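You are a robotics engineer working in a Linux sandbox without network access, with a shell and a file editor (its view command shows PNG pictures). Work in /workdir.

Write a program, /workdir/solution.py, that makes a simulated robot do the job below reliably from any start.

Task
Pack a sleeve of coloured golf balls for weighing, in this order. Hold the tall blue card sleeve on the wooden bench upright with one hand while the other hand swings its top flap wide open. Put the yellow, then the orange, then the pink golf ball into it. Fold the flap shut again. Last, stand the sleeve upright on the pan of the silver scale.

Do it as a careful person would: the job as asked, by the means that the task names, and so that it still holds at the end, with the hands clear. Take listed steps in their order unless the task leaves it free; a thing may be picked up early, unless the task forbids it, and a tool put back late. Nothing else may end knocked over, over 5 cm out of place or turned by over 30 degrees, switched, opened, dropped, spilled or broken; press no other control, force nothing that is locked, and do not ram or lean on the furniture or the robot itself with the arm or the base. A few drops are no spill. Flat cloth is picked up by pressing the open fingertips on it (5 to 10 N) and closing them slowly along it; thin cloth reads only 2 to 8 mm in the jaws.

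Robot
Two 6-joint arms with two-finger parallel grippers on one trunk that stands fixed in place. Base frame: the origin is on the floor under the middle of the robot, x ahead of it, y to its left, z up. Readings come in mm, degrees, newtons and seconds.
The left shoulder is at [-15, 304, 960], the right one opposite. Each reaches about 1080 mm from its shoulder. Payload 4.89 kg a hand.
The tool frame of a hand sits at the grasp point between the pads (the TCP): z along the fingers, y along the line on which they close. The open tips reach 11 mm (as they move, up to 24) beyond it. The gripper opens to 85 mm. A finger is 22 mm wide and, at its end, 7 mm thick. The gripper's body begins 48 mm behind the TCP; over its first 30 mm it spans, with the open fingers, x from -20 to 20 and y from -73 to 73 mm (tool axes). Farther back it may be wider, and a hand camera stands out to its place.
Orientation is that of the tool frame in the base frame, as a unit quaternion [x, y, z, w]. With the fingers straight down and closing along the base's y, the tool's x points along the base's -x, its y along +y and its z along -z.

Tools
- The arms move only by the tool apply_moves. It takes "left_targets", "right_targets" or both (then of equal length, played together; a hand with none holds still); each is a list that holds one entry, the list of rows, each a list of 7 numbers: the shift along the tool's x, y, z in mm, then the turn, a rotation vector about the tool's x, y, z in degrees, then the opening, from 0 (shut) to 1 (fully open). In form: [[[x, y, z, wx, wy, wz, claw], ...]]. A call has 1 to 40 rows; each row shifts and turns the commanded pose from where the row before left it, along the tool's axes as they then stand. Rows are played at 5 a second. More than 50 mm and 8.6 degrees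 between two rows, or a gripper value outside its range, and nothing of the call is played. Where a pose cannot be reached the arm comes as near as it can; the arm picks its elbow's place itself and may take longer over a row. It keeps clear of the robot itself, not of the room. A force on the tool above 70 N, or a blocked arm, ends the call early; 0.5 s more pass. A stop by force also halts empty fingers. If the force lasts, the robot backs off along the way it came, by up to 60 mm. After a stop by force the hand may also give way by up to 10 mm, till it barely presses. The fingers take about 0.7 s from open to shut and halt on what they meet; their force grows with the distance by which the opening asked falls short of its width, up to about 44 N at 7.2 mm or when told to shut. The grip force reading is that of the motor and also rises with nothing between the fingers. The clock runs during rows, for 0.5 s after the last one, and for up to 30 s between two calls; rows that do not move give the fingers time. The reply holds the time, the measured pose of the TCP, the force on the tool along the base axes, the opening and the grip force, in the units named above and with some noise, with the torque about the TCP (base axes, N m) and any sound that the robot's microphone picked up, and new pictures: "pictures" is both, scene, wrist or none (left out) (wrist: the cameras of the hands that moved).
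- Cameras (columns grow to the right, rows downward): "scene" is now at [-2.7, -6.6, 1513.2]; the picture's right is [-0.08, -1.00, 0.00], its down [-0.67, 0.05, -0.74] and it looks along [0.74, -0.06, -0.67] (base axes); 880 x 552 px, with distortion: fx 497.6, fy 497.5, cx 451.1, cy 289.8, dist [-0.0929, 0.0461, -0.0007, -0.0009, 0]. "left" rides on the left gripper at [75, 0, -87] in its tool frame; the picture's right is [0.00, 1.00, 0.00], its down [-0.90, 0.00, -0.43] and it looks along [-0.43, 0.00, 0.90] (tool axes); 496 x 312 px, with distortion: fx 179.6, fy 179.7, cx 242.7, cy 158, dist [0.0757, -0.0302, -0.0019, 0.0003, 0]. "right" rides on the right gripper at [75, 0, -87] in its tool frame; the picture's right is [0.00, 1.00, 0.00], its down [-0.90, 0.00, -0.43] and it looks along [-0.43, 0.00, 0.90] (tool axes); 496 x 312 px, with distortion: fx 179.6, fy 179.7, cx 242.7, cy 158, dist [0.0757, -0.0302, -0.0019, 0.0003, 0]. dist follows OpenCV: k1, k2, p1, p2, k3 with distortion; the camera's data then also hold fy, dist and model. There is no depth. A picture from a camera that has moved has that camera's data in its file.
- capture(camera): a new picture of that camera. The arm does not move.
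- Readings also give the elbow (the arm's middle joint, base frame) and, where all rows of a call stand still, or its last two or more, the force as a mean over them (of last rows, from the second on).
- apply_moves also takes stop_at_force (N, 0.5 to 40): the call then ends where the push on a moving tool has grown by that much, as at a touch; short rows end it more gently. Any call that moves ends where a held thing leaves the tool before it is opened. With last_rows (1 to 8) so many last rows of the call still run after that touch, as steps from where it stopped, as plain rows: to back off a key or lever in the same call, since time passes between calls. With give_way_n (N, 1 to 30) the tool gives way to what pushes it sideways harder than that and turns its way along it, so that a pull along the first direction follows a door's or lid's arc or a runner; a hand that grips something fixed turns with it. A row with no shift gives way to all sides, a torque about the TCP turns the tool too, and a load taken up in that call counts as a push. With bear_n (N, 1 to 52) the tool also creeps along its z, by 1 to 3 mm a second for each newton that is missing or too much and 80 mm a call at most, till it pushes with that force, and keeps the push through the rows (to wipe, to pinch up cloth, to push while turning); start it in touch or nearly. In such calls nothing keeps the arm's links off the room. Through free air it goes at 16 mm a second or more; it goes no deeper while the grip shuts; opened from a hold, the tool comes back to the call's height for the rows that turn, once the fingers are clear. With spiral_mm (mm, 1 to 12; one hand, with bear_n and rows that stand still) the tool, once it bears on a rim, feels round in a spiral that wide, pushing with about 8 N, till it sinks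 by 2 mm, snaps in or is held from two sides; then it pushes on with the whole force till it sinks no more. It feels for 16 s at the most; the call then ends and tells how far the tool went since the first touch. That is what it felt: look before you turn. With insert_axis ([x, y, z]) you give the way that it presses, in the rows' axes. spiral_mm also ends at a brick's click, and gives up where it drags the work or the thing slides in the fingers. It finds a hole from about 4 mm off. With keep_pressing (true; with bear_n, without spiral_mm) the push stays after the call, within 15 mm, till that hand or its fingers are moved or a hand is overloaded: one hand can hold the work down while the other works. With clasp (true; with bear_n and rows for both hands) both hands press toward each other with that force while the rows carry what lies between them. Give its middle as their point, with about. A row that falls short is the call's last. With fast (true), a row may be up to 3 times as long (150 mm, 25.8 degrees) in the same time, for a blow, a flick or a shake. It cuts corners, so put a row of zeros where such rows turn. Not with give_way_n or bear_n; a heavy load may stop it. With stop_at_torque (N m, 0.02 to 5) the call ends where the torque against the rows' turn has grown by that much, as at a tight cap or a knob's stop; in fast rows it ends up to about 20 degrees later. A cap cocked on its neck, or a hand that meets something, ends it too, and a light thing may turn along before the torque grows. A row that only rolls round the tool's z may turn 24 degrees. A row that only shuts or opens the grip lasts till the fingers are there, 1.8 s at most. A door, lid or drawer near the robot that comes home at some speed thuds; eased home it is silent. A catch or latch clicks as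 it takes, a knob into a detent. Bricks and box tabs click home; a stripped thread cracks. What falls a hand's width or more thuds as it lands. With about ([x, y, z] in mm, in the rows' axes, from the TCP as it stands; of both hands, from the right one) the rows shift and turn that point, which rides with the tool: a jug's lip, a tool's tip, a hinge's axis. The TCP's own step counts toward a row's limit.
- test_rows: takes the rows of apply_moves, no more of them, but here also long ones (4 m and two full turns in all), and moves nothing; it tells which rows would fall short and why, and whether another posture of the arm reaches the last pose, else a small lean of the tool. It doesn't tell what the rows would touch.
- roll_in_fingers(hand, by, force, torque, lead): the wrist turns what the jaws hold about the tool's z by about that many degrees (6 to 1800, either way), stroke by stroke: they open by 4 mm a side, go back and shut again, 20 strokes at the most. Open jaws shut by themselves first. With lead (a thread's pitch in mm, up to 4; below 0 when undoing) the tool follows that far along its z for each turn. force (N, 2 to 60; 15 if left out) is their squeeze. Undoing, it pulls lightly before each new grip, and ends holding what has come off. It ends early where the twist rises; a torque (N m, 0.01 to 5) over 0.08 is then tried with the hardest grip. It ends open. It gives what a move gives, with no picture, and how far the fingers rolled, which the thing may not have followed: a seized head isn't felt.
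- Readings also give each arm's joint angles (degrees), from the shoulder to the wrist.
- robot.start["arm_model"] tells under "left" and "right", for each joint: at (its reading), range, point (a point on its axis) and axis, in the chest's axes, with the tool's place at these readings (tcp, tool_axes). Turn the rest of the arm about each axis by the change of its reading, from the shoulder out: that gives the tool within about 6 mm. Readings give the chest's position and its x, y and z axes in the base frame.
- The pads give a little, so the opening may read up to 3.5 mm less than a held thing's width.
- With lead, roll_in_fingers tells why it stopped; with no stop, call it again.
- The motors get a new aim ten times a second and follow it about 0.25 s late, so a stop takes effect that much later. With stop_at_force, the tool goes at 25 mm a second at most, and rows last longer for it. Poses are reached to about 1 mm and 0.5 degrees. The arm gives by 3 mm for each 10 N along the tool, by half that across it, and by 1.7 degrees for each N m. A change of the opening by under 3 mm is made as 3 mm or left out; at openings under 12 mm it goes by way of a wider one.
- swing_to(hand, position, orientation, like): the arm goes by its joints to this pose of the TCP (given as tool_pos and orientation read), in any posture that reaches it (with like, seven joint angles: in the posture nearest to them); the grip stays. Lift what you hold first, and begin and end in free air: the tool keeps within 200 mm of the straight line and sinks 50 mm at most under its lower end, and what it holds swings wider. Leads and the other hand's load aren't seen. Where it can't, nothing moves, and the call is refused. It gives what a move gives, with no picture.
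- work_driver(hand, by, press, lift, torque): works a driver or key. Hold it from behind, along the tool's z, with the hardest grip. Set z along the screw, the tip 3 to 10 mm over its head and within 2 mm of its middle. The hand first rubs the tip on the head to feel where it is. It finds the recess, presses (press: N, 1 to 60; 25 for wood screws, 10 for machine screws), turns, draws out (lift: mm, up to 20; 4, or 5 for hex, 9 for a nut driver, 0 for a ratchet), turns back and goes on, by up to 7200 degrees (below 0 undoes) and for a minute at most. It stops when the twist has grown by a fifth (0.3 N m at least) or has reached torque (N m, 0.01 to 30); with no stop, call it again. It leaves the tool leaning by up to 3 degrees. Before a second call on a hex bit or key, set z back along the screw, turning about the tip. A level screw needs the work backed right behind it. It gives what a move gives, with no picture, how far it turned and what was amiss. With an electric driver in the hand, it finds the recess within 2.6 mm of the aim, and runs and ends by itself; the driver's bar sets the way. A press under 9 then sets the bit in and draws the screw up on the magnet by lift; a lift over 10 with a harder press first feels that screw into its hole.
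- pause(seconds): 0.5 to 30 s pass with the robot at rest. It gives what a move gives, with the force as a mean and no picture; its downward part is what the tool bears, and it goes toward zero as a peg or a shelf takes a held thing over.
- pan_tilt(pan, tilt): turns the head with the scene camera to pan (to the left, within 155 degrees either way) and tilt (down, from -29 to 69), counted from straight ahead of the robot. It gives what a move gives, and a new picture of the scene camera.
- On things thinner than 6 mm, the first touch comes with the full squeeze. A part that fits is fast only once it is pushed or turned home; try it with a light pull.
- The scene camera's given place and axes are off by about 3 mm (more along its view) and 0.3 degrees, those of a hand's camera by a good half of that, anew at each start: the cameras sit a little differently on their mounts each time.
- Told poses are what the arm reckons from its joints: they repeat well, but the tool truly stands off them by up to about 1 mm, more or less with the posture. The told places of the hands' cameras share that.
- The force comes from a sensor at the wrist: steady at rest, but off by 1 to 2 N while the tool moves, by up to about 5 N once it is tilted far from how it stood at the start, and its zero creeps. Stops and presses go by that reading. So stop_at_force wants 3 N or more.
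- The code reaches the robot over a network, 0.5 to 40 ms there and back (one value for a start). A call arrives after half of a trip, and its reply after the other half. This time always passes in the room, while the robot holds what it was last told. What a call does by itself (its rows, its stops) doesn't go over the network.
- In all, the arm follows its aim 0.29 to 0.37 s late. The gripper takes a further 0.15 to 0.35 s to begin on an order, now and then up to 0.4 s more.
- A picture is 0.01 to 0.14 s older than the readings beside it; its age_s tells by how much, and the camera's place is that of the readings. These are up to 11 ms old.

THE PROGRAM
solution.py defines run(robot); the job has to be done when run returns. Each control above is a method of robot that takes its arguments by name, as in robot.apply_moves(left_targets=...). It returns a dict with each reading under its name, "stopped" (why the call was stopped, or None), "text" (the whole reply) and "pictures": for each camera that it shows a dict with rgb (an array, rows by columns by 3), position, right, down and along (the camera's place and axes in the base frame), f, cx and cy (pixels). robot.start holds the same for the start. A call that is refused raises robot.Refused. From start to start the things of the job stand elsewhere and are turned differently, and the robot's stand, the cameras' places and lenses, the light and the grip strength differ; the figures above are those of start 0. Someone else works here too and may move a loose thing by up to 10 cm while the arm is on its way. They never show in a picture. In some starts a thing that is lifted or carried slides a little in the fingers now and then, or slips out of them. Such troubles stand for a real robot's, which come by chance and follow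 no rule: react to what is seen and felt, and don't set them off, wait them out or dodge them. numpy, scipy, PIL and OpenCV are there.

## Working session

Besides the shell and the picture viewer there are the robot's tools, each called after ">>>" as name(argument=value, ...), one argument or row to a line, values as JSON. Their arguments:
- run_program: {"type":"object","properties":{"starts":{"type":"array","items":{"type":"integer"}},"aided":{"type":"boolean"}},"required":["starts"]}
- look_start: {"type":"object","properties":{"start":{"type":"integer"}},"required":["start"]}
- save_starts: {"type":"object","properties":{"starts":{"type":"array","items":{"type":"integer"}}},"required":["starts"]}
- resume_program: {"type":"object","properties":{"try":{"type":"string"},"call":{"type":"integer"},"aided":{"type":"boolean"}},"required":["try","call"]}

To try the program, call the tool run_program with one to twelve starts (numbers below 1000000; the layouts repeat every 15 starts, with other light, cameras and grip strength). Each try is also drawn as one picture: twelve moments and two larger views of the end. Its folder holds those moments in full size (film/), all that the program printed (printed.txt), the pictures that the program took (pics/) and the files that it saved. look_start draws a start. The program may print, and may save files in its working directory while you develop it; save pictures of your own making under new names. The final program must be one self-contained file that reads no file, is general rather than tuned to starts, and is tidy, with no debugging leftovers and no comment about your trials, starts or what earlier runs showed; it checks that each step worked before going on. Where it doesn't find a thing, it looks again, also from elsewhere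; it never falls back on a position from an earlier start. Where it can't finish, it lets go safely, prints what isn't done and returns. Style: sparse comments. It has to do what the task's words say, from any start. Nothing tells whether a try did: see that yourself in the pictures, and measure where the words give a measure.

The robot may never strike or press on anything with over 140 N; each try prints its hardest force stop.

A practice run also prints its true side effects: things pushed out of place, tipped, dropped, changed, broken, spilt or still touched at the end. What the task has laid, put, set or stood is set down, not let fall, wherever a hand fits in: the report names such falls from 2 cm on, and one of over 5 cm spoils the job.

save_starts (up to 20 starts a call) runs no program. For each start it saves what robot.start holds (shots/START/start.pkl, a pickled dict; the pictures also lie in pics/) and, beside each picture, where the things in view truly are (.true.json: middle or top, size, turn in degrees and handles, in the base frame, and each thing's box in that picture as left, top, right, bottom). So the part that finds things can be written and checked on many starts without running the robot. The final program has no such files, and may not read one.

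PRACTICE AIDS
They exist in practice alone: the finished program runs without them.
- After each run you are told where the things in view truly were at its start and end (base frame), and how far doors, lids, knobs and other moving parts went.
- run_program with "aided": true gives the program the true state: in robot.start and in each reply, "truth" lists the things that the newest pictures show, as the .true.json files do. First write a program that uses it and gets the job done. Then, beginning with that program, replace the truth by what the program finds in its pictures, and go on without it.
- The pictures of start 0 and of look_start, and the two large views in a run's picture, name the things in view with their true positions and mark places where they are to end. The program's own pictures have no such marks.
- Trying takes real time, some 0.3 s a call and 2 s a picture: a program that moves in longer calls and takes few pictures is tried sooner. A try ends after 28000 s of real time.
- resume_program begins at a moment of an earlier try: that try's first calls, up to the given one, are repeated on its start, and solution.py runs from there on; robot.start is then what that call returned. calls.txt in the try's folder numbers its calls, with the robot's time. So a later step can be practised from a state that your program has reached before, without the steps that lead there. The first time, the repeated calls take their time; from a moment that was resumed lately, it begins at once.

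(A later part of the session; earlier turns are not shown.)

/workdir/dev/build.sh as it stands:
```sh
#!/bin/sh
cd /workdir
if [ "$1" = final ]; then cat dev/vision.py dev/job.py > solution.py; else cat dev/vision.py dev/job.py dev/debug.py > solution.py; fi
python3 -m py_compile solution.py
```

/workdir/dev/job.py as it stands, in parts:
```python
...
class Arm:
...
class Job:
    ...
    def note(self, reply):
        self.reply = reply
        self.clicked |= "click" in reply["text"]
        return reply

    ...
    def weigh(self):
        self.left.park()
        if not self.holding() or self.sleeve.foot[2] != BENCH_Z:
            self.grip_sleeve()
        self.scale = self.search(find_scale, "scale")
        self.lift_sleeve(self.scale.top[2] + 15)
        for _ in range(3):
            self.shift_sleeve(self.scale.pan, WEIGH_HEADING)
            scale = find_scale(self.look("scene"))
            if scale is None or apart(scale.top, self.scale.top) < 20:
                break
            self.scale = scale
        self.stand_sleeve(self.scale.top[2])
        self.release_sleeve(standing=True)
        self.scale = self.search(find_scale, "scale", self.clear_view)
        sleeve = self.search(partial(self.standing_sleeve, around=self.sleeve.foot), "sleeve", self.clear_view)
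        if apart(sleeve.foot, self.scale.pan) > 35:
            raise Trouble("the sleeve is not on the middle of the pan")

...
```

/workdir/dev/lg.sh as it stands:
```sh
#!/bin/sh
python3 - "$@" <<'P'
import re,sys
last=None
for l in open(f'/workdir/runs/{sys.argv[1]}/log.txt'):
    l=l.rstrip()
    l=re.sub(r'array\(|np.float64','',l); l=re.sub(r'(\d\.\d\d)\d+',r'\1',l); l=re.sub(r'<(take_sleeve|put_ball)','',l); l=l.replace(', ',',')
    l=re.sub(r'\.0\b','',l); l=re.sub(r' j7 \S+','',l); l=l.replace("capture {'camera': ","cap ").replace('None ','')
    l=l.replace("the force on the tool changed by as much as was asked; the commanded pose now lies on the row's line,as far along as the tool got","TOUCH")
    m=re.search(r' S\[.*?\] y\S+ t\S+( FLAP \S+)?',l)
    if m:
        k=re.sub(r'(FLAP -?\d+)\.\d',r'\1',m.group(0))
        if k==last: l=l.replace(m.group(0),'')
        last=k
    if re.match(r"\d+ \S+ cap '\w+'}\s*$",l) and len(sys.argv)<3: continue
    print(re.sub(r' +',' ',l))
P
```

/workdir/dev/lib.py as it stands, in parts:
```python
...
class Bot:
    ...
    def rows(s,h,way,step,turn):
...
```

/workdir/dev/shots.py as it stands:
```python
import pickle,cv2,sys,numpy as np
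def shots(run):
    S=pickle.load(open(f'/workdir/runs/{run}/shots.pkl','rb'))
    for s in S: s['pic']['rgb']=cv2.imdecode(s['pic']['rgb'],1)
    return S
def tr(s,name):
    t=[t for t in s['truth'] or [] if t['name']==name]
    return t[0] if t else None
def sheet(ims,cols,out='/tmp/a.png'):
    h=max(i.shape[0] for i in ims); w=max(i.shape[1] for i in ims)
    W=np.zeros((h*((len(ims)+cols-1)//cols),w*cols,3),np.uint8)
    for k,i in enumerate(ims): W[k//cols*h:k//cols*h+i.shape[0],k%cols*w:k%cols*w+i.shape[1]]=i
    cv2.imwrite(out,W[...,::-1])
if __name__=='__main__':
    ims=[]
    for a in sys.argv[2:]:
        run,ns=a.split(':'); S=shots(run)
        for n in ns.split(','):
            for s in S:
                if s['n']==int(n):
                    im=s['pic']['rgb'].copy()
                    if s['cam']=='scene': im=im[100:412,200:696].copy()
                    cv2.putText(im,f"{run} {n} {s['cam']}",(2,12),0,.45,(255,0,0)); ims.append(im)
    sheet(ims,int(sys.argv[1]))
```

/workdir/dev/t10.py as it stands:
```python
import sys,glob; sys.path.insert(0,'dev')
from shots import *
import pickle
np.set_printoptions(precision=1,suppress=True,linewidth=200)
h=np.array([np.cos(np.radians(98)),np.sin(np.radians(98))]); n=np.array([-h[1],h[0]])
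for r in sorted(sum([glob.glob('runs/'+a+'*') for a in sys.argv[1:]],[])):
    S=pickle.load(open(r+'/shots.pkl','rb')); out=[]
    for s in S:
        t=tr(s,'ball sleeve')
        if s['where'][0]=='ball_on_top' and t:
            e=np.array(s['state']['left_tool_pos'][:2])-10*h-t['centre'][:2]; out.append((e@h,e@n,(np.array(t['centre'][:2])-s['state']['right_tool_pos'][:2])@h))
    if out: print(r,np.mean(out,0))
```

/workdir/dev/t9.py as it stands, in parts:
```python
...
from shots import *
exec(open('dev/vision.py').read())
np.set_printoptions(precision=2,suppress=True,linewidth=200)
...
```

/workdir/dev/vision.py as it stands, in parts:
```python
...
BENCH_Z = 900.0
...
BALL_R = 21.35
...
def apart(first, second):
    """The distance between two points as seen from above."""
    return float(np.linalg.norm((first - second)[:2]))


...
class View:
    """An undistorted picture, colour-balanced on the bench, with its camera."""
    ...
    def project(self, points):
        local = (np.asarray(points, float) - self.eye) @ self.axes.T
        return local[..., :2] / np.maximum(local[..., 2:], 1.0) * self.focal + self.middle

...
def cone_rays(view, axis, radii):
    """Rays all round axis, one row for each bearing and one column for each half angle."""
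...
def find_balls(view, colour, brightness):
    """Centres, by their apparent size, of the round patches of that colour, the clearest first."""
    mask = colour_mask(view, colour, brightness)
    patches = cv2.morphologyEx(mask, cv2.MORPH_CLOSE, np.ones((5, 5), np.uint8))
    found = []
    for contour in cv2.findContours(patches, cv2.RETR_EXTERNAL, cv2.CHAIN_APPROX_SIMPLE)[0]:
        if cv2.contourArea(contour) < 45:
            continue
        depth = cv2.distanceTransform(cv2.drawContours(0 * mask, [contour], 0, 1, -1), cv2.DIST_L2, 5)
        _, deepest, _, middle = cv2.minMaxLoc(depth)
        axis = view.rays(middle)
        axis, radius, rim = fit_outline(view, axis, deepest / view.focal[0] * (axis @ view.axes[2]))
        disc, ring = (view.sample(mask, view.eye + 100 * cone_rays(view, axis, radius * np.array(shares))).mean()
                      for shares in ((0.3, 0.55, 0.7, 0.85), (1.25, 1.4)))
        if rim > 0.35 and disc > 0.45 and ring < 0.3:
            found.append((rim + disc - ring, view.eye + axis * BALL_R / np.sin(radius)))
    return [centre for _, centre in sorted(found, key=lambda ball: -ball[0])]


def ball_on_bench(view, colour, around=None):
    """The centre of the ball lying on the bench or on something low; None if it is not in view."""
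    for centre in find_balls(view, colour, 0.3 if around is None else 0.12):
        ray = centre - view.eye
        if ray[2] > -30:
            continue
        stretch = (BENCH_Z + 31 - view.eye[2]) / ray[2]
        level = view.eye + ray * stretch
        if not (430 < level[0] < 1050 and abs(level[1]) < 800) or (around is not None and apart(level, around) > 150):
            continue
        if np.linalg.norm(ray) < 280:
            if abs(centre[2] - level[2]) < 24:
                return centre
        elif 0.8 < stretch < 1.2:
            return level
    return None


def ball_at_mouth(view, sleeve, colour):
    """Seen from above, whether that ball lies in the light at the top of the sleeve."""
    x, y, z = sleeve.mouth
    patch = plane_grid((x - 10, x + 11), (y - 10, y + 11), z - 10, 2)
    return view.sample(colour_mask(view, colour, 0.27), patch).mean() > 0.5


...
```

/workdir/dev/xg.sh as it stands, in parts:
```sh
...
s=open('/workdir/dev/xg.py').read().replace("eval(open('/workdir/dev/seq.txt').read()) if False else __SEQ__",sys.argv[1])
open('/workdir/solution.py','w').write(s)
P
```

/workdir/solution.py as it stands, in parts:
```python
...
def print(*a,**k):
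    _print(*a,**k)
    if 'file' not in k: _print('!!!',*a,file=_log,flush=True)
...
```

>>> run_program(
  starts=[1018,20003,31337,45678,77777,123456],
  aided=true,
)

```text
start 1018: the program ran to its end; ended at 204 s after 125 calls; force stops 0; side effects: none; picture: runs/026_start1018/film.png
truly, at the start (base frame, mm): ball sleeve middle [691.0, -265.0, 966.0], turned 98.0 degrees; sleeve end flap middle [695.0, -264.0, 1052.0], turned to 44.8 degrees (shut 0.0, open 150.0); golf ball middle [719.0, 77.0, 935.0], turned -100.0 degrees; golf ball middle [719.0, 180.0, 935.0], turned -110.0 degrees; golf ball middle [719.0, 283.0, 935.0], turned -79.0 degrees; kitchen scale pan top [808.0, -120.0, 918.0], turned -90.0 degrees; kitchen scale tare button middle [704.0, -175.0, 919.0], slid to -0.0 (shut 0.0, open 2.0)
truly, at the end (base frame, mm): ball sleeve middle [813.0, -109.0, 984.0], turned -120.0 degrees; sleeve end flap middle [816.0, -110.0, 1051.0], turned to -0.0 degrees (shut 0.0, open 150.0); kitchen scale pan top [808.0, -120.0, 918.0], turned -90.0 degrees; kitchen scale tare button middle [704.0, -175.0, 919.0], slid to -0.0 (shut 0.0, open 2.0); kitchen scale middle [790.0, -120.0, 909.0], turned -90.0 degrees; ink pad middle [895.0, -275.0, 908.0], turned -90.0 degrees; rubber stamp middle [870.0, -380.0, 939.0], turned -99.0 degrees; label printer power button middle [990.0, -50.0, 983.0], slid to -0.0 (shut 0.0, open 2.0); marker pen middle [1030.0, -250.0, 909.0], turned 102.0 degrees; golf ball middle [821.0, 77.0, 935.0], turned -112.0 degrees; sphere case hook middle [703.0, 494.0, 930.0], turned to 0.0 degrees (shut 0.0, open 60.0); golf ball middle [770.0, 129.0, 935.0], turned -108.0 degrees; sphere case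 lid middle [748.0, 460.0, 957.0], turned to -0.0 degrees (shut 0.0, open 110.0); label printer middle [1080.0, -21.0, 965.0], turned -94.0 degrees
truly, parts that move: sleeve end flap turns from 0 (shut) to 150 (open) degrees: 44.8 at the start, -0 to 150 on the way, -0 at the end; kitchen scale tare button slides from 0 (shut) to 2 (open) mm: -0 at the start, -0 to -0 on the way, -0 at the end; sphere case hook turns from 0 (shut) to 60 (open) degrees: 0 at the start, 0 to 0 on the way, 0 at the end; sphere case lid turns from 0 (shut) to 110 (open) degrees: -0 at the start, -0 to -0 on the way, -0 at the end; label printer power button slides from 0 (shut) to 2 (open) mm: -0 at the start, -0 to -0 on the way, -0 at the end; right test bench drawer slides from 0 (shut) to 415 (open) mm: 0 at the start, 0 to 0 on the way, 0 at the end; left test bench drawer slides from 0 (shut) to 415 (open) mm: 0 at the start, 0 to 0 on the way, 0 at the end

start 20003: the program ran to its end; ended at 176 s after 109 calls; force stops 0; side effects: none; picture: runs/026_start20003/film.png
truly, at the start (base frame, mm): ball sleeve middle [576.0, -361.0, 966.0], turned 25.0 degrees; sleeve end flap middle [578.0, -364.0, 1052.0], turned to 44.8 degrees (shut 0.0, open 150.0); golf ball middle [619.0, 28.0, 935.0], turned -100.0 degrees; golf ball middle [619.0, 130.0, 935.0], turned -110.0 degrees; golf ball middle [619.0, 233.0, 935.0], turned -79.0 degrees; kitchen scale pan top [708.0, -170.0, 918.0], turned -90.0 degrees; golf ball middle [670.0, 79.0, 935.0], turned -107.0 degrees; kitchen scale tare button middle [604.0, -225.0, 919.0], slid to -0.0 (shut 0.0, open 2.0); golf ball middle [721.0, 28.0, 935.0], turned -112.0 degrees; blue sample tray middle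 [670.0, 130.0, 910.0], turned 90.0 degrees; golf ball middle [670.0, 182.0, 935.0], turned -82.0 degrees
truly, at the end (base frame, mm): ball sleeve middle [713.0, -174.0, 984.0], turned 60.0 degrees; sleeve end flap middle [710.0, -172.0, 1051.0], turned to -0.0 degrees (shut 0.0, open 150.0); kitchen scale pan top [708.0, -170.0, 918.0], turned -90.0 degrees; kitchen scale tare button middle [604.0, -225.0, 919.0], slid to -0.0 (shut 0.0, open 2.0); kitchen scale middle [690.0, -170.0, 909.0], turned -90.0 degrees; ink pad middle [795.0, -325.0, 908.0], turned -90.0 degrees; rubber stamp middle [770.0, -430.0, 939.0], turned -99.0 degrees; tester lever middle [725.0, 580.0, 1183.0], turned to -0.0 degrees (shut 0.0, open 55.0); sphere case hook middle [603.0, 444.0, 930.0], turned to 0.0 degrees (shut 0.0, open 60.0); marker pen middle [930.0, -300.0, 909.0], turned 102.0 degrees; sphere case lid middle [648.0, 410.0, 957.0], turned to -0.0 degrees (shut 0.0, open 110.0); golf ball middle [721.0, 28.0, 935.0], turned -112.0 degrees; reference sphere case middle [650.0, 410.0, 915.0], turned 90.0 degrees; golf ball middle [670.0, 79.0, 935.0], turned -107.0 degrees; tester ram middle [770.0, 630.0, 1058.0], slid to -0.0 (shut 0.0, open 34.0); label printer middle [980.0, -70.0, 965.0], turned -94.0 degrees
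truly, parts that move: sleeve end flap turns from 0 (shut) to 150 (open) degrees: 44.8 at the start, -0 to 150 on the way, -0 at the end; kitchen scale tare button slides from 0 (shut) to 2 (open) mm: -0 at the start, -0 to -0 on the way, -0 at the end; tester lever turns from 0 (shut) to 55 (open) degrees: -0 at the start, -0 to -0 on the way, -0 at the end; sphere case hook turns from 0 (shut) to 60 (open) degrees: 0 at the start, 0 to 0 on the way, 0 at the end; sphere case lid turns from 0 (shut) to 110 (open) degrees: -0 at the start, -0 to -0 on the way, -0 at the end; tester ram slides from 0 (shut) to 34 (open) mm: -0 at the start, -0 to -0 on the way, -0 at the end; right test bench drawer slides from 0 (shut) to 415 (open) mm: 0 at the start, 0 to 0 on the way, 0 at the end; label printer power button slides from 0 (shut) to 2 (open) mm: -0 at the start, -0 to -0 on the way, -0 at the end

start 31337: the program ran to its end; ended at 195 s after 124 calls; force stops 0; side effects: none; picture: runs/026_start31337/film.png
truly, at the start (base frame, mm): ball sleeve middle [589.0, -266.0, 966.0], turned 87.0 degrees; sleeve end flap middle [593.0, -266.0, 1052.0], turned to 44.8 degrees (shut 0.0, open 150.0); golf ball middle [619.0, 77.0, 935.0], turned -100.0 degrees; golf ball middle [619.0, 180.0, 935.0], turned -110.0 degrees; golf ball middle [619.0, 283.0, 935.0], turned -79.0 degrees; kitchen scale pan top [708.0, -120.0, 918.0], turned -90.0 degrees; kitchen scale tare button middle [604.0, -175.0, 919.0], slid to -0.0 (shut 0.0, open 2.0); kitchen scale middle [690.0, -120.0, 909.0], turned -90.0 degrees
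truly, at the end (base frame, mm): ball sleeve middle [722.0, -118.0, 984.0], turned -120.0 degrees; sleeve end flap middle [725.0, -119.0, 1051.0], turned to -0.0 degrees (shut 0.0, open 150.0); kitchen scale pan top [708.0, -120.0, 918.0], turned -90.0 degrees; kitchen scale tare button middle [604.0, -175.0, 919.0], slid to -0.0 (shut 0.0, open 2.0); kitchen scale middle [690.0, -120.0, 909.0], turned -90.0 degrees; ink pad middle [795.0, -275.0, 908.0], turned -90.0 degrees; rubber stamp middle [770.0, -380.0, 939.0], turned -99.0 degrees; label printer power button middle [890.0, -50.0, 983.0], slid to -0.0 (shut 0.0, open 2.0); sphere case hook middle [603.0, 494.0, 930.0], turned to 0.0 degrees (shut 0.0, open 60.0); tester lever middle [725.0, 630.0, 1183.0], turned to -0.0 degrees (shut 0.0, open 55.0); marker pen middle [930.0, -250.0, 909.0], turned 102.0 degrees; sphere case lid middle [648.0, 460.0, 957.0], turned to -0.0 degrees (shut 0.0, open 110.0); golf ball middle [723.0, 78.0, 935.0], turned -112.0 degrees; reference sphere case middle [650.0, 460.0, 915.0], turned 90.0 degrees; golf ball middle [671.0, 129.0, 935.0], turned -107.0 degrees; label printer middle [980.0, -21.0, 965.0], turned -94.0 degrees
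truly, parts that move: sleeve end flap turns from 0 (shut) to 150 (open) degrees: 44.8 at the start, -0 to 150 on the way, -0 at the end; kitchen scale tare button slides from 0 (shut) to 2 (open) mm: -0 at the start, -0 to -0 on the way, -0 at the end; sphere case hook turns from 0 (shut) to 60 (open) degrees: 0 at the start, 0 to 0 on the way, 0 at the end; tester lever turns from 0 (shut) to 55 (open) degrees: -0 at the start, -0 to -0 on the way, -0 at the end; sphere case lid turns from 0 (shut) to 110 (open) degrees: -0 at the start, -0 to -0 on the way, -0 at the end; label printer power button slides from 0 (shut) to 2 (open) mm: -0 at the start, -0 to -0 on the way, -0 at the end; right test bench drawer slides from 0 (shut) to 415 (open) mm: 0 at the start, 0 to 0 on the way, 0 at the end; left test bench drawer slides from 0 (shut) to 415 (open) mm: 0 at the start, 0 to 0 on the way, 0 at the end

start 45678: the program ran to its end; ended at 176 s after 109 calls; force stops 0; side effects: none; picture: runs/026_start45678/film.png
truly, at the start (base frame, mm): ball sleeve middle [638.0, -480.0, 966.0], turned 10.0 degrees; sleeve end flap middle [639.0, -484.0, 1052.0], turned to 44.8 degrees (shut 0.0, open 150.0); golf ball middle [669.0, 28.0, 935.0], turned -100.0 degrees; golf ball middle [669.0, 130.0, 935.0], turned -110.0 degrees; golf ball middle [669.0, 233.0, 935.0], turned -79.0 degrees; kitchen scale pan top [758.0, -170.0, 918.0], turned -90.0 degrees; golf ball middle [720.0, 79.0, 935.0], turned -107.0 degrees
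truly, at the end (base frame, mm): ball sleeve middle [762.0, -169.0, 984.0], turned 60.0 degrees; sleeve end flap middle [759.0, -167.0, 1051.0], turned to -0.0 degrees (shut 0.0, open 150.0); kitchen scale pan top [758.0, -170.0, 918.0], turned -90.0 degrees; kitchen scale tare button middle [654.0, -225.0, 919.0], slid to -0.0 (shut 0.0, open 2.0); kitchen scale middle [740.0, -170.0, 909.0], turned -90.0 degrees; ink pad middle [845.0, -325.0, 908.0], turned -90.0 degrees; rubber stamp middle [820.0, -430.0, 939.0], turned -99.0 degrees; label printer power button middle [941.0, -99.0, 983.0], slid to -0.0 (shut 0.0, open 2.0); marker pen middle [980.0, -300.0, 909.0], turned 102.0 degrees; golf ball middle [772.0, 28.0, 935.0], turned -112.0 degrees; tester lever middle [775.0, 581.0, 1183.0], turned to -0.0 degrees (shut 0.0, open 55.0); sphere case hook middle [653.0, 444.0, 930.0], turned to 0.0 degrees (shut 0.0, open 60.0); sphere case lid middle [698.0, 410.0, 957.0], turned to -0.0 degrees (shut 0.0, open 110.0); golf ball middle [720.0, 79.0, 935.0], turned -107.0 degrees; reference sphere case middle [700.0, 410.0, 915.0], turned 90.0 degrees; label printer middle [1030.0, -70.0, 965.0], turned -94.0 degrees
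truly, parts that move: sleeve end flap turns from 0 (shut) to 150 (open) degrees: 44.8 at the start, -0 to 149.9 on the way, -0 at the end; tester lever turns from 0 (shut) to 55 (open) degrees: -0 at the start, -0 to -0 on the way, -0 at the end; sphere case hook turns from 0 (shut) to 60 (open) degrees: 0 at the start, 0 to 0 on the way, 0 at the end; sphere case lid turns from 0 (shut) to 110 (open) degrees: -0 at the start, -0 to -0 on the way, -0 at the end; kitchen scale tare button slides from 0 (shut) to 2 (open) mm: -0 at the start, -0 to -0 on the way, -0 at the end; right test bench drawer slides from 0 (shut) to 415 (open) mm: 0 at the start, 0 to 0 on the way, 0 at the end; label printer power button slides from 0 (shut) to 2 (open) mm: -0 at the start, -0 to -0 on the way, -0 at the end; left test bench drawer slides from 0 (shut) to 415 (open) mm: 0 at the start, 0 to 0 on the way, 0 at the end

start 77777: the program ran to its end; ended at 197 s after 124 calls; force stops 0; side effects: none; picture: runs/026_start77777/film.png
truly, at the start (base frame, mm): ball sleeve middle [589.0, -266.0, 966.0], turned 87.0 degrees; sleeve end flap middle [593.0, -266.0, 1052.0], turned to 44.8 degrees (shut 0.0, open 150.0); golf ball middle [619.0, 77.0, 935.0], turned -100.0 degrees; golf ball middle [619.0, 180.0, 935.0], turned -110.0 degrees; golf ball middle [619.0, 283.0, 935.0], turned -79.0 degrees; kitchen scale pan top [708.0, -120.0, 918.0], turned -90.0 degrees; golf ball middle [670.0, 129.0, 935.0], turned -107.0 degrees; kitchen scale tare button middle [604.0, -175.0, 919.0], slid to -0.0 (shut 0.0, open 2.0); golf ball middle [721.0, 77.0, 935.0], turned -112.0 degrees; blue sample tray middle [670.0, 180.0, 910.0], turned 90.0 degrees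; golf ball middle [670.0, 231.0, 935.0], turned -82.0 degrees
truly, at the end (base frame, mm): ball sleeve middle [715.0, -118.0, 984.0], turned -120.0 degrees; sleeve end flap middle [718.0, -120.0, 1051.0], turned to -0.0 degrees (shut 0.0, open 150.0); kitchen scale pan top [708.0, -120.0, 918.0], turned -90.0 degrees; kitchen scale tare button middle [604.0, -175.0, 919.0], slid to -0.0 (shut 0.0, open 2.0); kitchen scale middle [690.0, -120.0, 909.0], turned -90.0 degrees; ink pad middle [795.0, -275.0, 908.0], turned -90.0 degrees; rubber stamp middle [770.0, -380.0, 939.0], turned -99.0 degrees; label printer power button middle [890.0, -50.0, 983.0], slid to -0.0 (shut 0.0, open 2.0); sphere case hook middle [603.0, 494.0, 930.0], turned to 0.0 degrees (shut 0.0, open 60.0); tester lever middle [725.0, 630.0, 1183.0], turned to -0.0 degrees (shut 0.0, open 55.0); marker pen middle [930.0, -250.0, 909.0], turned 102.0 degrees; sphere case lid middle [648.0, 460.0, 957.0], turned to -0.0 degrees (shut 0.0, open 110.0); golf ball middle [722.0, 77.0, 935.0], turned -112.0 degrees; reference sphere case middle [650.0, 460.0, 915.0], turned 90.0 degrees; golf ball middle [670.0, 129.0, 935.0], turned -107.0 degrees; label printer middle [980.0, -21.0, 965.0], turned -94.0 degrees
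truly, parts that move: sleeve end flap turns from 0 (shut) to 150 (open) degrees: 44.8 at the start, -0 to 150 on the way, -0 at the end; kitchen scale tare button slides from 0 (shut) to 2 (open) mm: -0 at the start, -0 to -0 on the way, -0 at the end; sphere case hook turns from 0 (shut) to 60 (open) degrees: 0 at the start, 0 to 0 on the way, 0 at the end; tester lever turns from 0 (shut) to 55 (open) degrees: -0 at the start, -0 to -0 on the way, -0 at the end; sphere case lid turns from 0 (shut) to 110 (open) degrees: -0 at the start, -0 to -0 on the way, -0 at the end; label printer power button slides from 0 (shut) to 2 (open) mm: -0 at the start, -0 to -0 on the way, -0 at the end; right test bench drawer slides from 0 (shut) to 415 (open) mm: 0 at the start, 0 to 0 on the way, 0 at the end; left test bench drawer slides from 0 (shut) to 415 (open) mm: 0 at the start, 0 to 0 on the way, 0 at the end

start 123456: the program ran to its end; ended at 203 s after 124 calls; force stops 0; side effects: none; picture: runs/026_start123456/film.png
truly, at the start (base frame, mm): ball sleeve middle [640.0, -376.0, 966.0], turned 100.0 degrees; sleeve end flap middle [644.0, -375.0, 1052.0], turned to 44.8 degrees (shut 0.0, open 150.0); golf ball middle [619.0, 28.0, 935.0], turned -100.0 degrees; golf ball middle [619.0, 130.0, 935.0], turned -110.0 degrees; golf ball middle [619.0, 233.0, 935.0], turned -79.0 degrees; kitchen scale pan top [708.0, -170.0, 918.0], turned -90.0 degrees; golf ball middle [670.0, 79.0, 935.0], turned -107.0 degrees; kitchen scale tare button middle [604.0, -225.0, 919.0], slid to -0.0 (shut 0.0, open 2.0); golf ball middle [721.0, 28.0, 935.0], turned -112.0 degrees; blue sample tray middle [670.0, 130.0, 910.0], turned 90.0 degrees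; golf ball middle [670.0, 182.0, 935.0], turned -82.0 degrees
truly, at the end (base frame, mm): ball sleeve middle [702.0, -164.0, 984.0], turned -120.0 degrees; sleeve end flap middle [705.0, -165.0, 1051.0], turned to -0.0 degrees (shut 0.0, open 150.0); kitchen scale pan top [708.0, -170.0, 918.0], turned -90.0 degrees; kitchen scale tare button middle [604.0, -225.0, 919.0], slid to -0.0 (shut 0.0, open 2.0); kitchen scale middle [690.0, -170.0, 909.0], turned -90.0 degrees; ink pad middle [795.0, -325.0, 908.0], turned -90.0 degrees; rubber stamp middle [770.0, -430.0, 939.0], turned -99.0 degrees; tester lever middle [725.0, 580.0, 1183.0], turned to -0.0 degrees (shut 0.0, open 55.0); label printer power button middle [891.0, -99.0, 983.0], slid to -0.0 (shut 0.0, open 2.0); sphere case hook middle [603.0, 444.0, 930.0], turned to 0.0 degrees (shut 0.0, open 60.0); sphere case lid middle [648.0, 410.0, 957.0], turned to -0.0 degrees (shut 0.0, open 110.0); marker pen middle [930.0, -300.0, 909.0], turned 102.0 degrees; golf ball middle [721.0, 28.0, 935.0], turned -112.0 degrees; reference sphere case middle [650.0, 410.0, 915.0], turned 90.0 degrees; golf ball middle [670.0, 79.0, 935.0], turned -108.0 degrees; tester ram middle [770.0, 630.0, 1058.0], slid to -0.0 (shut 0.0, open 34.0)
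truly, parts that move: sleeve end flap turns from 0 (shut) to 150 (open) degrees: 44.8 at the start, -0 to 150 on the way, -0 at the end; kitchen scale tare button slides from 0 (shut) to 2 (open) mm: -0 at the start, -0 to -0 on the way, -0 at the end; tester lever turns from 0 (shut) to 55 (open) degrees: -0 at the start, -0 to -0 on the way, -0 at the end; sphere case hook turns from 0 (shut) to 60 (open) degrees: 0 at the start, 0 to 0 on the way, 0 at the end; sphere case lid turns from 0 (shut) to 110 (open) degrees: -0 at the start, -0 to -0 on the way, -0 at the end; tester ram slides from 0 (shut) to 34 (open) mm: -0 at the start, -0 to -0 on the way, -0 at the end; right test bench drawer slides from 0 (shut) to 415 (open) mm: 0 at the start, 0 to 0 on the way, 0 at the end; label printer power button slides from 0 (shut) to 2 (open) mm: -0 at the start, -0 to -0 on the way, -0 at the end
```

```bash
cd /workdir; python3 dev/an.py 026; python3 dev/t10.py 026; cat > dev/ends.py <<'E'
import sys,glob,cv2,numpy as np; sys.path.insert(0,'/workdir/dev')
from shots import sheet
ims=[]
for r in sorted(sum([glob.glob('/workdir/runs/'+a+'*') for a in sys.argv[1:]],[])):
    f=sorted(glob.glob(r+'/pics/*scene.png'))[-1]
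    im=cv2.imread(f)[...,::-1]; im=cv2.resize(im[130:330,360:660].copy(),None,fx=1.1,fy=1.1,interpolation=cv2.INTER_CUBIC)
    cv2.putText(im,r.split('/')[-1],(2,12),0,.45,(255,0,0)); ims.append(im)
sheet(ims,4)
E
python3 dev/ends.py 025 026
```

```text
026_start1018 46.1/12.3 46.1/11.6 46.1/11.4 flap 145.0 5.0 | 115 sleeve slid -24
026_start123456 46.0/11.0 46.4/10.6 46.4/9.5 flap 150.0 0.0 | 
026_start20003 46.1/14.3 46.1/14.3 flap 145.0 0.0 | 
026_start31337 46.1/14.2 46.1/13.4 46.1/13.9 flap 145.0 0.0 | 
026_start45678 46.4/9.3 46.1/9.3 flap 150.0 0.0 | 
026_start77777 46.5/7.6 46.5/7.7 46.5/8.2 flap 150.0 5.0 | 
runs/026_start1018 [-1.6  0.8 14.8]
runs/026_start123456 [-3.3 -0.6  9.5]
runs/026_start20003 [-0.9  1.  10.1]
runs/026_start31337 [-1.2  0.1 11.8]
runs/026_start45678 [-0.2 -0.4 11.1]
runs/026_start77777 [-0.4 -0.1 10.9]
```

View /tmp/a.png

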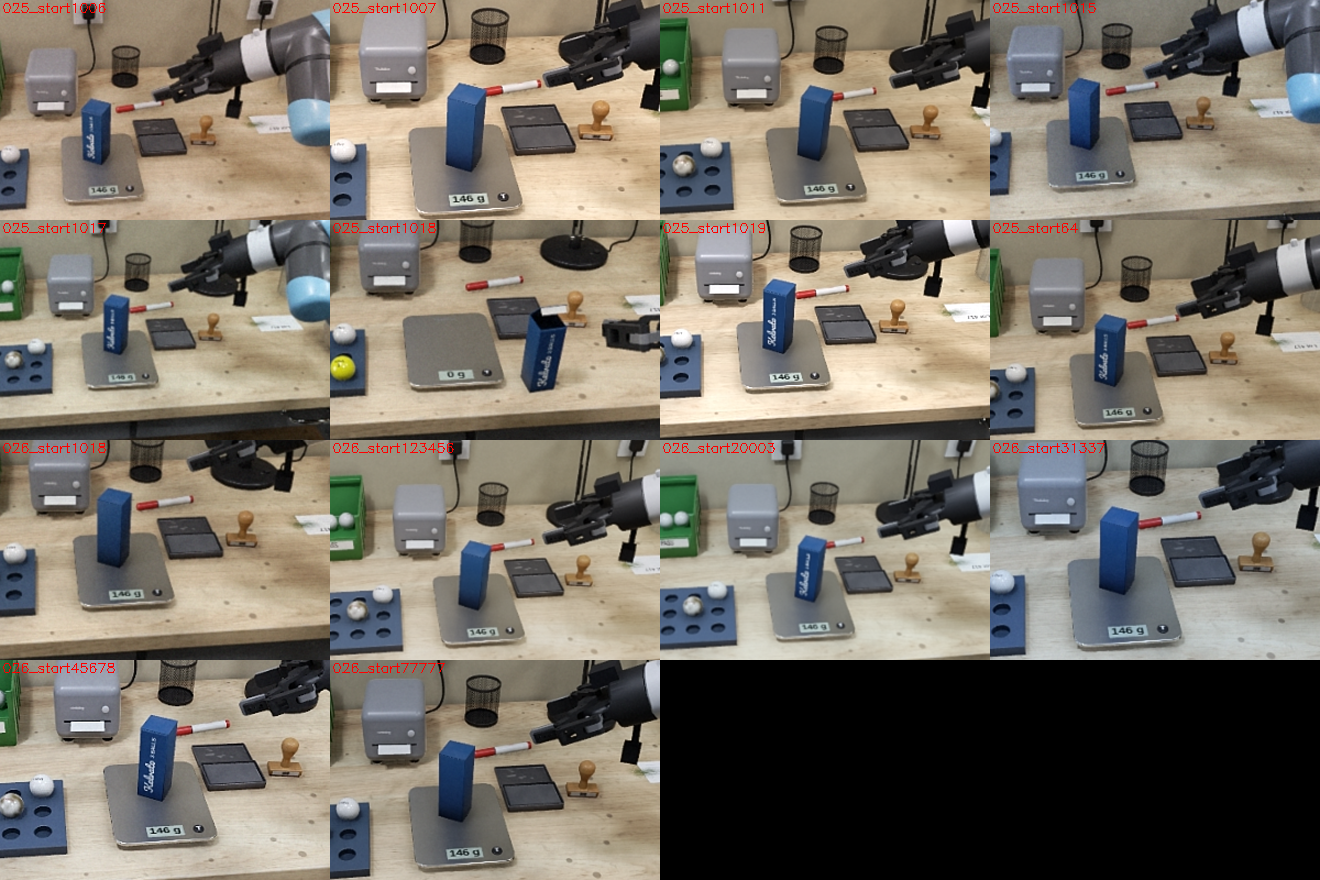

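```bash
cd /workdir; dev/lg.sh 026_start1018 | cut -c1-220 | tail -16; python3 dev/shots.py 2 026_start1018:116,119
```

```text
113 182.8 park<weigh left [399.1,469.7,1228.2] F[0.1,-0.5,-0.1] w85.2/0.1 
114 183.8 search<weigh pan_tilt {'pan': -5,'tilt': 42} 
 find_scale [] -> Scale(top=[ 792.,-114., 918.]),yaw=0)
115 186.8 lift_sleeve<weigh right [679.4,-267.8,1005.5] F[0.6,-1.4,-3.1] w46.1/14.1 S[678,-252,975] y-82 t1 FLAP -0 B[678,-253,931] B[677,-251,973]
 foot_level [] -> 908
117 188.4 lift_sleeve<weigh right [679.7,-267.7,1030.8] F[0.5,-0.9,-2.7] w46.1/13.7 S[678,-252,1000] y-82 t1 FLAP -0
118 191.6 shift_sleeve<weigh right [804.6,-122.9,1030.4] F[0,-0.5,-1.8] w46.1/13.9 S[813,-109,1000] y-120 t0 FLAP -0
 find_scale [] -> Scale(top=[ 792.,-114., 918.]),yaw=0)
120 194.9 touch<stand_sleeve right [804.8,-122.9,1015.4] F[-0.1,-1.2,0.8] w46.1/14 ["stopped in row 10 (right hand): TOUCH"] S[813,-109,984] y-120 t0 FLAP -0
121 196.4 jaws<release_sleeve right [804.8,-122.9,1015.3] F[-0.2,-1.1,0.1] w54.1/0 
122 198.1 jaws<release_sleeve right [804.8,-122.9,1015.4] F[-0.2,-1.1,0.1] w85.2/0 
123 200.9 release_sleeve<weigh right [739.7,-235.8,1165.6] F[-0.5,-1.8,-1.1] w85.2/0 
124 201.9 search<weigh pan_tilt {'pan': -5,'tilt': 42} 
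 find_scale [] -> Scale(top=[ 792.,-114., 918.]),yaw=0)
125 203.5 search<weigh pan_tilt {'pan': -5,'tilt': 42} 
 find_sleeve [] -> Sleeve(foot=[ 818.7,-103.6, 918. ]),yaw=(-120.41),flap=0,fit=(0.90))
```

View /tmp/a.png

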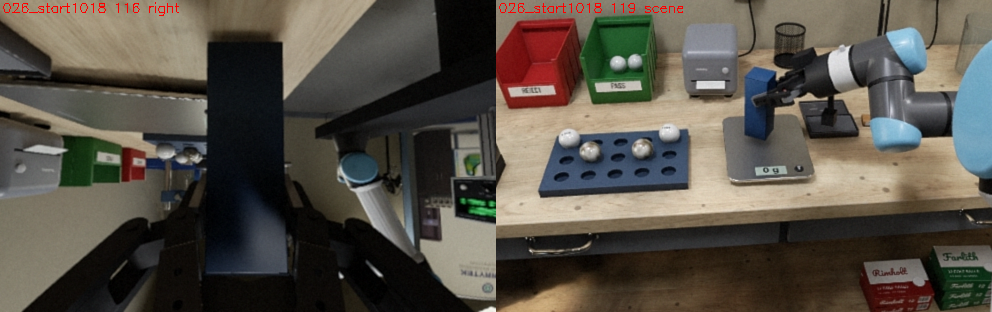

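```bash
cd /workdir; sed -i 's/self.lift_sleeve(self.scale.top\[2\] + 15)/self.lift_sleeve(self.scale.top[2] + 28)/' dev/job.py
cat > dev/faults.py <<'E'

# ======== injected faults (development only)
_F=__FAULTS__
_fs=find_sleeve
def find_sleeve(*a,**k):
    r=_fs(*a,**k)
    if r and _F.get('sleeve'):
        d=_F['sleeve'].pop(0)
        if d: r=replace(r,foot=r.foot+[d[0],d[1],0],yaw=r.yaw+d[2]); print('FAULT sleeve estimate',d)
    return r
_bb=ball_on_bench
def ball_on_bench(view,colour,around=None):
    r=_bb(view,colour,around)
    if r is not None and around is None and _F.get('ballest'):
        d=_F['ballest'].pop(0)
        if d: r=r+[d[0],d[1],0]; print('FAULT ball estimate',d)
    return r
_play=Arm.play
def _faulty(self,rows,**o):
    st=[]; f=_sys._getframe(1)
    while f: st.append(f.f_code.co_name); f=f.f_back
    key='ball' if 'drop_ball' in st and len(rows)>13 and 'stop_at_force' not in o else 'carry' if 'shift_sleeve' in st and len(rows)>8 else None
    if key and _F.get(key):
        share=_F[key].pop(0)
        if share:
            share,back=share if isinstance(share,tuple) else (share,False)
            k=int(len(rows)*share); w=self.opening
            wide=54 if key=='carry' else 50
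            full=[[float(v) for v in r]+[(w if i<k-3 else wide)/85] for i,r in enumerate(rows[:k+1])]
            self.job.note(self.job.robot.apply_moves(**{self.name+'_targets':[full]}))
            print('FAULT',key,share,self.position)
            if key=='ball' or back: _play(self,[np.zeros(6)]*2)
            if back: return _play(self,rows[k+1:],**o)
            self.job.reply['stopped']='lost it'
            return False
    return _play(self,rows,**o)
Arm.play=_faulty
E
cat > dev/fault.sh <<'E'
#!/bin/sh
cd /workdir; dev/build.sh; python3 - "$1" <<'P'
import sys
open('/workdir/solution.py','a').write(open('/workdir/dev/faults.py').read().replace('__FAULTS__',sys.argv[1]))
P
python3 -m py_compile solution.py
E
chmod +x dev/fault.sh; dev/fault.sh "dict(sleeve=[(60,-70,40)],ballest=[(50,-70)],ball=[0.3,0,0.55,0,0.8,0],carry=[0,(0.2,True)])"
```

```text
(no output)
```

>>> run_program(
  starts=[1009],
  aided=true,
)

```text
start 1009: the program ran to its end; ended at 118 s after 71 calls; force stops 0; side effects: none; picture: runs/027_start1009/film.png
truly, at the start (base frame, mm): ball sleeve middle [592.0, -391.0, 966.0], turned 36.0 degrees; sleeve end flap middle [594.0, -394.0, 1052.0], turned to 44.8 degrees (shut 0.0, open 150.0); golf ball middle [619.0, 78.0, 935.0], turned -100.0 degrees; golf ball middle [619.0, 180.0, 935.0], turned -110.0 degrees; golf ball middle [619.0, 283.0, 935.0], turned -79.0 degrees; kitchen scale pan top [708.0, -120.0, 918.0], turned -90.0 degrees; kitchen scale tare button middle [604.0, -175.0, 919.0], slid to -0.0 (shut 0.0, open 2.0); golf ball middle [670.0, 129.0, 935.0], turned -107.0 degrees; golf ball middle [721.0, 78.0, 935.0], turned -112.0 degrees
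truly, at the end (base frame, mm): ball sleeve middle [578.0, -262.0, 966.0], turned 98.0 degrees; sleeve end flap middle [625.0, -256.0, 1047.0], turned to 150.0 degrees (shut 0.0, open 150.0); golf ball middle [590.0, -14.0, 921.0], turned -32.0 degrees; golf ball middle [619.0, 180.0, 935.0], turned -110.0 degrees; golf ball middle [619.0, 283.0, 935.0], turned -79.0 degrees; kitchen scale pan top [708.0, -120.0, 918.0], turned -90.0 degrees; rubber stamp middle [770.0, -380.0, 939.0], turned -99.0 degrees; kitchen scale tare button middle [604.0, -175.0, 919.0], slid to -0.0 (shut 0.0, open 2.0); ink pad middle [795.0, -275.0, 908.0], turned -90.0 degrees; kitchen scale middle [690.0, -120.0, 909.0], turned -90.0 degrees; sphere case hook middle [603.0, 494.0, 930.0], turned to 0.0 degrees (shut 0.0, open 60.0); tester lever middle [725.0, 630.0, 1183.0], turned to -0.0 degrees (shut 0.0, open 55.0); sphere case lid middle [648.0, 460.0, 957.0], turned to -0.0 degrees (shut 0.0, open 110.0); index card middle [830.0, -600.0, 900.0], turned 90.0 degrees; steel wash bowl middle [690.0, -740.0, 938.0], turned 90.0 degrees; reference sphere case middle [650.0, 460.0, 915.0], turned 90.0 degrees
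truly, parts that move: sleeve end flap turns from 0 (shut) to 150 (open) degrees: 44.8 at the start, 44.1 to 150 on the way, 150 at the end; kitchen scale tare button slides from 0 (shut) to 2 (open) mm: -0 at the start, -0 to -0 on the way, -0 at the end; sphere case hook turns from 0 (shut) to 60 (open) degrees: 0 at the start, 0 to 0 on the way, 0 at the end; tester lever turns from 0 (shut) to 55 (open) degrees: -0 at the start, -0 to -0 on the way, -0 at the end; sphere case lid turns from 0 (shut) to 110 (open) degrees: -0 at the start, -0 to -0 on the way, -0 at the end; right test bench drawer slides from 0 (shut) to 415 (open) mm: 0 at the start, 0 to 0 on the way, 0 at the end; label printer power button slides from 0 (shut) to 2 (open) mm: -0 at the start, -0 to -0 on the way, -0 at the end; left test bench drawer slides from 0 (shut) to 415 (open) mm: 0 at the start, 0 to 0 on the way, 0 at the end
FAULT sleeve estimate (60, -70, 40)
FAULT ball estimate (50, -70)
FAULT ball 0.3 [587.7 -49.5 991.5]
the left arm lost it
lost sight of the yellow ball
lost sight of the yellow ball
lost sight of the yellow ball
lost sight of the yellow ball
no luck in 5 tries; not done: put in the yellow ball, put in the orange ball, put in the pink ball, fold the flap shut, stand the sleeve on the scale
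```

```bash
cd /workdir; dev/lg.sh 027_start1009 | cut -c1-200 | sed -n '/FAULT ball 0/,$p' | head -16; grep "cap.*left" runs/027_start1009/log.txt | tail -4 | cut -c1-40; python3 dev/shots.py 3 027_start1009:$(grep -E "search<pick_ball|hover_over_ball.*capture" runs/027_start1009/log.txt | tail -3 | cut -d' ' -f1 | paste -sd,)
```

```text
!!! FAULT ball 0.3 [587.7 -49.5 991.5]
46 73.1 _faulty<drop_ball left [587.6,-49.4,991.5] F[-1.3,-0.7,-0.1] w34/0.1 
!!! the left arm lost it
47 75.2 _faulty<rise left [587.6,-49.2,1129.4] F[-2.2,-1.6,-0.2] w34/0 
48 76.2 search<pick_ball pan_tilt {'pan': -5,'tilt': 42} 
 ball_on_bench ['yellow'] -> [584.6 -10.3 931. ]
49 77.9 _faulty<hover_over_ball left [585,-10.5,1070.9] F[-1.5,-0.4,1.8] w68.1/0 
 ball_on_bench ['yellow'] -> None
51 79.5 _faulty<rise left [584.7,-10.3,1130.3] F[-0.6,-0.1,-0.3] w68.1/0 
52 82.6 _faulty<park left [398.3,468.6,1229.9] F[-0.4,-1.6,0.3] w85.1/0.1 
!!! lost sight of the yellow ball
53 83.6 search<pick_ball pan_tilt {'pan': -5,'tilt': 42} 
 ball_on_bench ['yellow'] -> [584.9 -10.4 931. ]
54 87.5 _faulty<hover_over_ball left [585.8,-9.4,1069.8] F[-0.1,0.7,0.7] w68.1/0 
 ball_on_bench ['yellow'] -> None
56 89 _faulty<rise left [585.5,-9.5,1129.9] F[-0.4,0.1,0.1] w68.1/0 
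50 None hover_over_ball<pick_ball captur
55 None hover_over_ball<pick_ball captur
60 None hover_over_ball<pick_ball captur
65 None hover_over_ball<pick_ball captur
```

View /tmp/a.png

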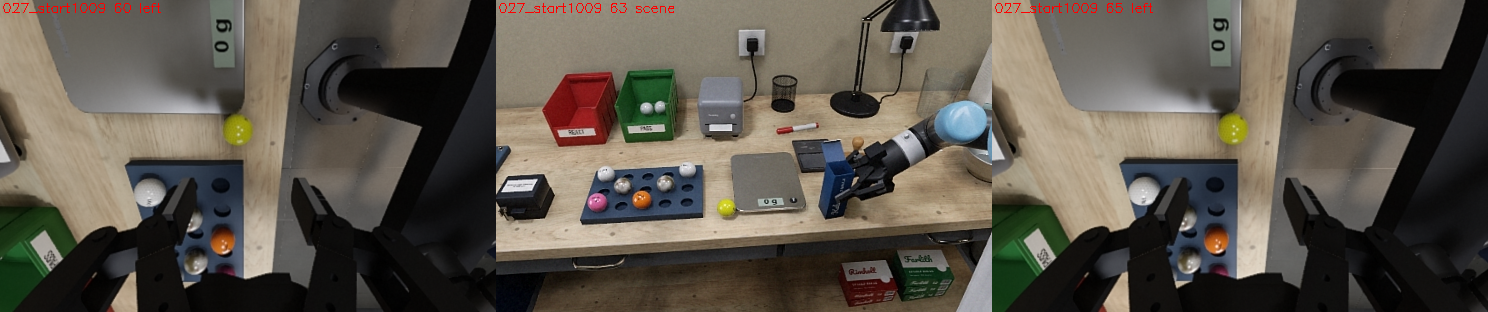

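```bash
cd /workdir; cat > dev/t11.py <<'E'
import sys,glob; sys.path.insert(0,'dev')
from shots import *
src=open('dev/vision.py').read()
src=src.replace("        if rim > 0.35 and disc","        print('cand',middle,round(deepest,1),round(radius*view.focal[0],1),rim,disc,ring,view.eye + axis * BALL_R / np.sin(radius)); C.append((axis,radius))\n        if rim > 0.35 and disc")
C=[]; exec(src)
np.set_printoptions(precision=1,suppress=True,linewidth=200)
S=shots(sys.argv[1]); ims=[]
for s in S:
    if s['n'] in map(int,sys.argv[3].split(',')):
        v=View(s['pic']); C.clear(); print(s['n'],v.eye,ball_on_bench(v,sys.argv[2],np.array(s['state']['left_tool_pos'])))
        for axis,radius in C:
            Z=6; c=v.project(v.eye+axis*100).astype(int)
            im=cv2.resize(np.clip(v.rgb,0,255).astype(np.uint8),None,fx=Z,fy=Z,interpolation=cv2.INTER_CUBIC)
            for p in v.project(v.eye+100*cone_rays(v,axis,np.array([radius]))[:,0]): cv2.circle(im,tuple(((p+.5)*Z).astype(int)),1,(255,0,0),-1)
            ims.append(im[(c[1]-30)*Z:(c[1]+30)*Z,(c[0]-30)*Z:(c[0]+30)*Z])
sheet(ims,4)
E
python3 dev/t11.py 027_start1009 yellow 50,55
```

```text
cand (240, 130) 15.2 14.5 0.95 0.9916666666666667 0.016666666666666666 [588.9 -10.5 906.5]
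50 [ 584.2  -85.  1159.6] None
cand (240, 128) 15.8 14.7 0.9666666666666667 0.9875 0.025 [589.  -10.6 906.8]
55 [ 585.3  -84.7 1157.5] None
```

View /tmp/a.png

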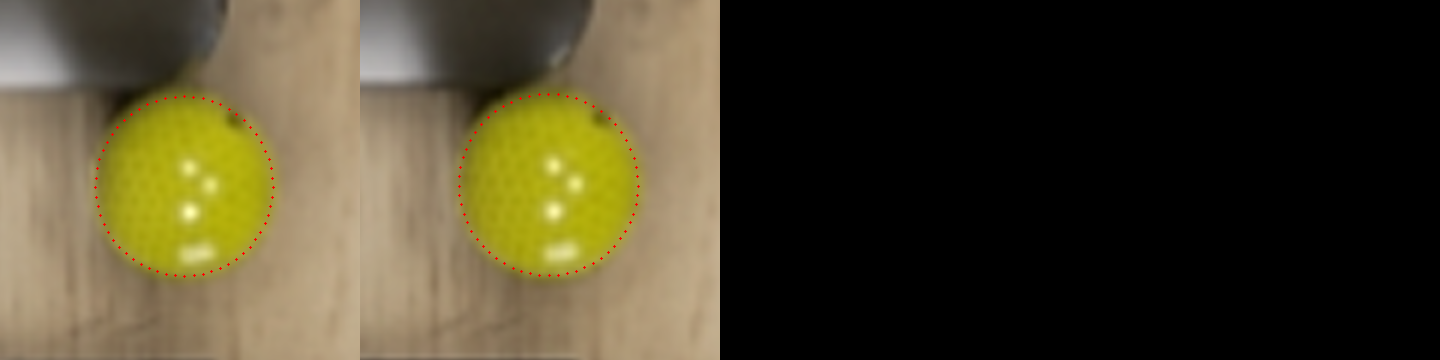

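```bash
cd /workdir; python3 - <<'E'
s=open('dev/vision.py').read()
a=s.index('def ball_on_bench'); b=s.index('def ball_at_mouth')
s=s[:a]+'''def ball_on_bench(view, colour, around=None):
    """The centre of a ball lying on the bench or on something low, from afar or, given around, from close by."""
    brightness, lowest, highest = (0.3, 31, 31) if around is None else (0.12, BALL_R, 2 * BALL_R)
    for centre in find_balls(view, colour, brightness):
        ray = centre - view.eye
        stretch = (BENCH_Z + np.clip(centre[2] - BENCH_Z, lowest, highest) - view.eye[2]) / min(ray[2], -1.0)
        ball = view.eye + ray * stretch
        placed = 430 < ball[0] < 1050 and abs(ball[1]) < 800 and (around is None or apart(ball, around) < 150)
        if placed and 0.8 < stretch < 1.2:
            return ball
    return None


'''+s[b:]
open('dev/vision.py','w').write(s)
E
python3 dev/t6b.py | grep fp; dev/fault.sh "dict(ball=[0.3,0,0.55,0,0.8,0],carry=[0,(0.2,True)])"
```

```text
fp wrist yellow 23 mean 0.00 [0. 0. 0. 0. 0. 0.]
fp wrist orange 23 mean 0.00 [0. 0. 0. 0. 0. 0.]
fp wrist pink 23 mean 0.30 [0. 0. 0. 1. 1. 1.]
fp scene yellow 88 mean 0.00 [0. 0. 0. 0. 0. 0.]
fp scene orange 66 mean 0.00 [0. 0. 0. 0. 0. 0.]
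fp scene pink 44 mean 0.00 [0. 0. 0. 0. 0. 0.]
```

>>> run_program(
  starts=[1009],
  aided=true,
)

```text
start 1009: the program ran to its end; ended at 274 s after 169 calls; force stops 0; side effects: sleeve tipped; scale was pushed out of place; picture: runs/028_start1009/film.png
truly, at the start (base frame, mm): ball sleeve middle [592.0, -391.0, 966.0], turned 36.0 degrees; sleeve end flap middle [594.0, -394.0, 1052.0], turned to 44.8 degrees (shut 0.0, open 150.0); golf ball middle [619.0, 78.0, 935.0], turned -100.0 degrees; golf ball middle [619.0, 180.0, 935.0], turned -110.0 degrees; golf ball middle [619.0, 283.0, 935.0], turned -79.0 degrees; kitchen scale pan top [708.0, -120.0, 918.0], turned -90.0 degrees; kitchen scale tare button middle [604.0, -175.0, 919.0], slid to -0.0 (shut 0.0, open 2.0); golf ball middle [670.0, 129.0, 935.0], turned -107.0 degrees; golf ball middle [721.0, 78.0, 935.0], turned -112.0 degrees
truly, at the end (base frame, mm): ball sleeve middle [709.0, -68.0, 941.0], turned -83.0 degrees; sleeve end flap middle [756.0, 7.0, 941.0], turned to 53.0 degrees (shut 0.0, open 150.0); golf ball middle [738.0, -12.0, 940.0], turned -108.0 degrees; kitchen scale pan top [730.0, -75.0, 918.0], turned -101.0 degrees; golf ball middle [671.0, 129.0, 935.0], turned -107.0 degrees; golf ball middle [671.0, 232.0, 935.0], turned -81.0 degrees; blue sample tray middle [671.0, 181.0, 910.0], turned 90.0 degrees; golf ball middle [723.0, 78.0, 935.0], turned -112.0 degrees; golf ball middle [722.0, 284.0, 935.0], turned -82.0 degrees; kitchen scale tare button middle [618.0, -108.0, 919.0], slid to -0.0 (shut 0.0, open 2.0); sphere case hook middle [603.0, 494.0, 930.0], turned to 0.0 degrees (shut 0.0, open 60.0); tester lever middle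 [725.0, 630.0, 1183.0], turned to -0.0 degrees (shut 0.0, open 55.0); sphere case lid middle [648.0, 460.0, 957.0], turned to -0.0 degrees (shut 0.0, open 110.0); kitchen scale middle [713.0, -71.0, 909.0], turned -101.0 degrees; reference sphere case middle [650.0, 460.0, 915.0], turned 90.0 degrees; left test bench drawer middle [714.0, 304.0, 777.0], slid to 0.0 (shut 0.0, open 415.0)
truly, parts that move: sleeve end flap turns from 0 (shut) to 150 (open) degrees: 44.8 at the start, -0 to 150 on the way, 53 at the end; kitchen scale tare button slides from 0 (shut) to 2 (open) mm: -0 at the start, -0 to -0 on the way, -0 at the end; sphere case hook turns from 0 (shut) to 60 (open) degrees: 0 at the start, 0 to 0 on the way, 0 at the end; tester lever turns from 0 (shut) to 55 (open) degrees: -0 at the start, -0 to -0 on the way, -0 at the end; sphere case lid turns from 0 (shut) to 110 (open) degrees: -0 at the start, -0 to -0 on the way, -0 at the end; right test bench drawer slides from 0 (shut) to 415 (open) mm: 0 at the start, 0 to 0 on the way, 0 at the end; label printer power button slides from 0 (shut) to 2 (open) mm: -0 at the start, -0 to -0 on the way, -0 at the end; left test bench drawer slides from 0 (shut) to 415 (open) mm: 0 at the start, 0 to 0 on the way, 0 at the end
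FAULT ball 0.3 [587.5 -48.2 991.2]
the left arm lost it
FAULT ball 0.55 [577.8 -29.2 990.7]
the left arm lost it
FAULT carry 0.2 [ 610.2 -235.7 1019.5]
the scale is nowhere to be seen
lost sight of the sleeve
lost sight of the sleeve
lost sight of the sleeve
lost sight of the sleeve
no luck in 5 tries; not done: stand the sleeve on the scale
```

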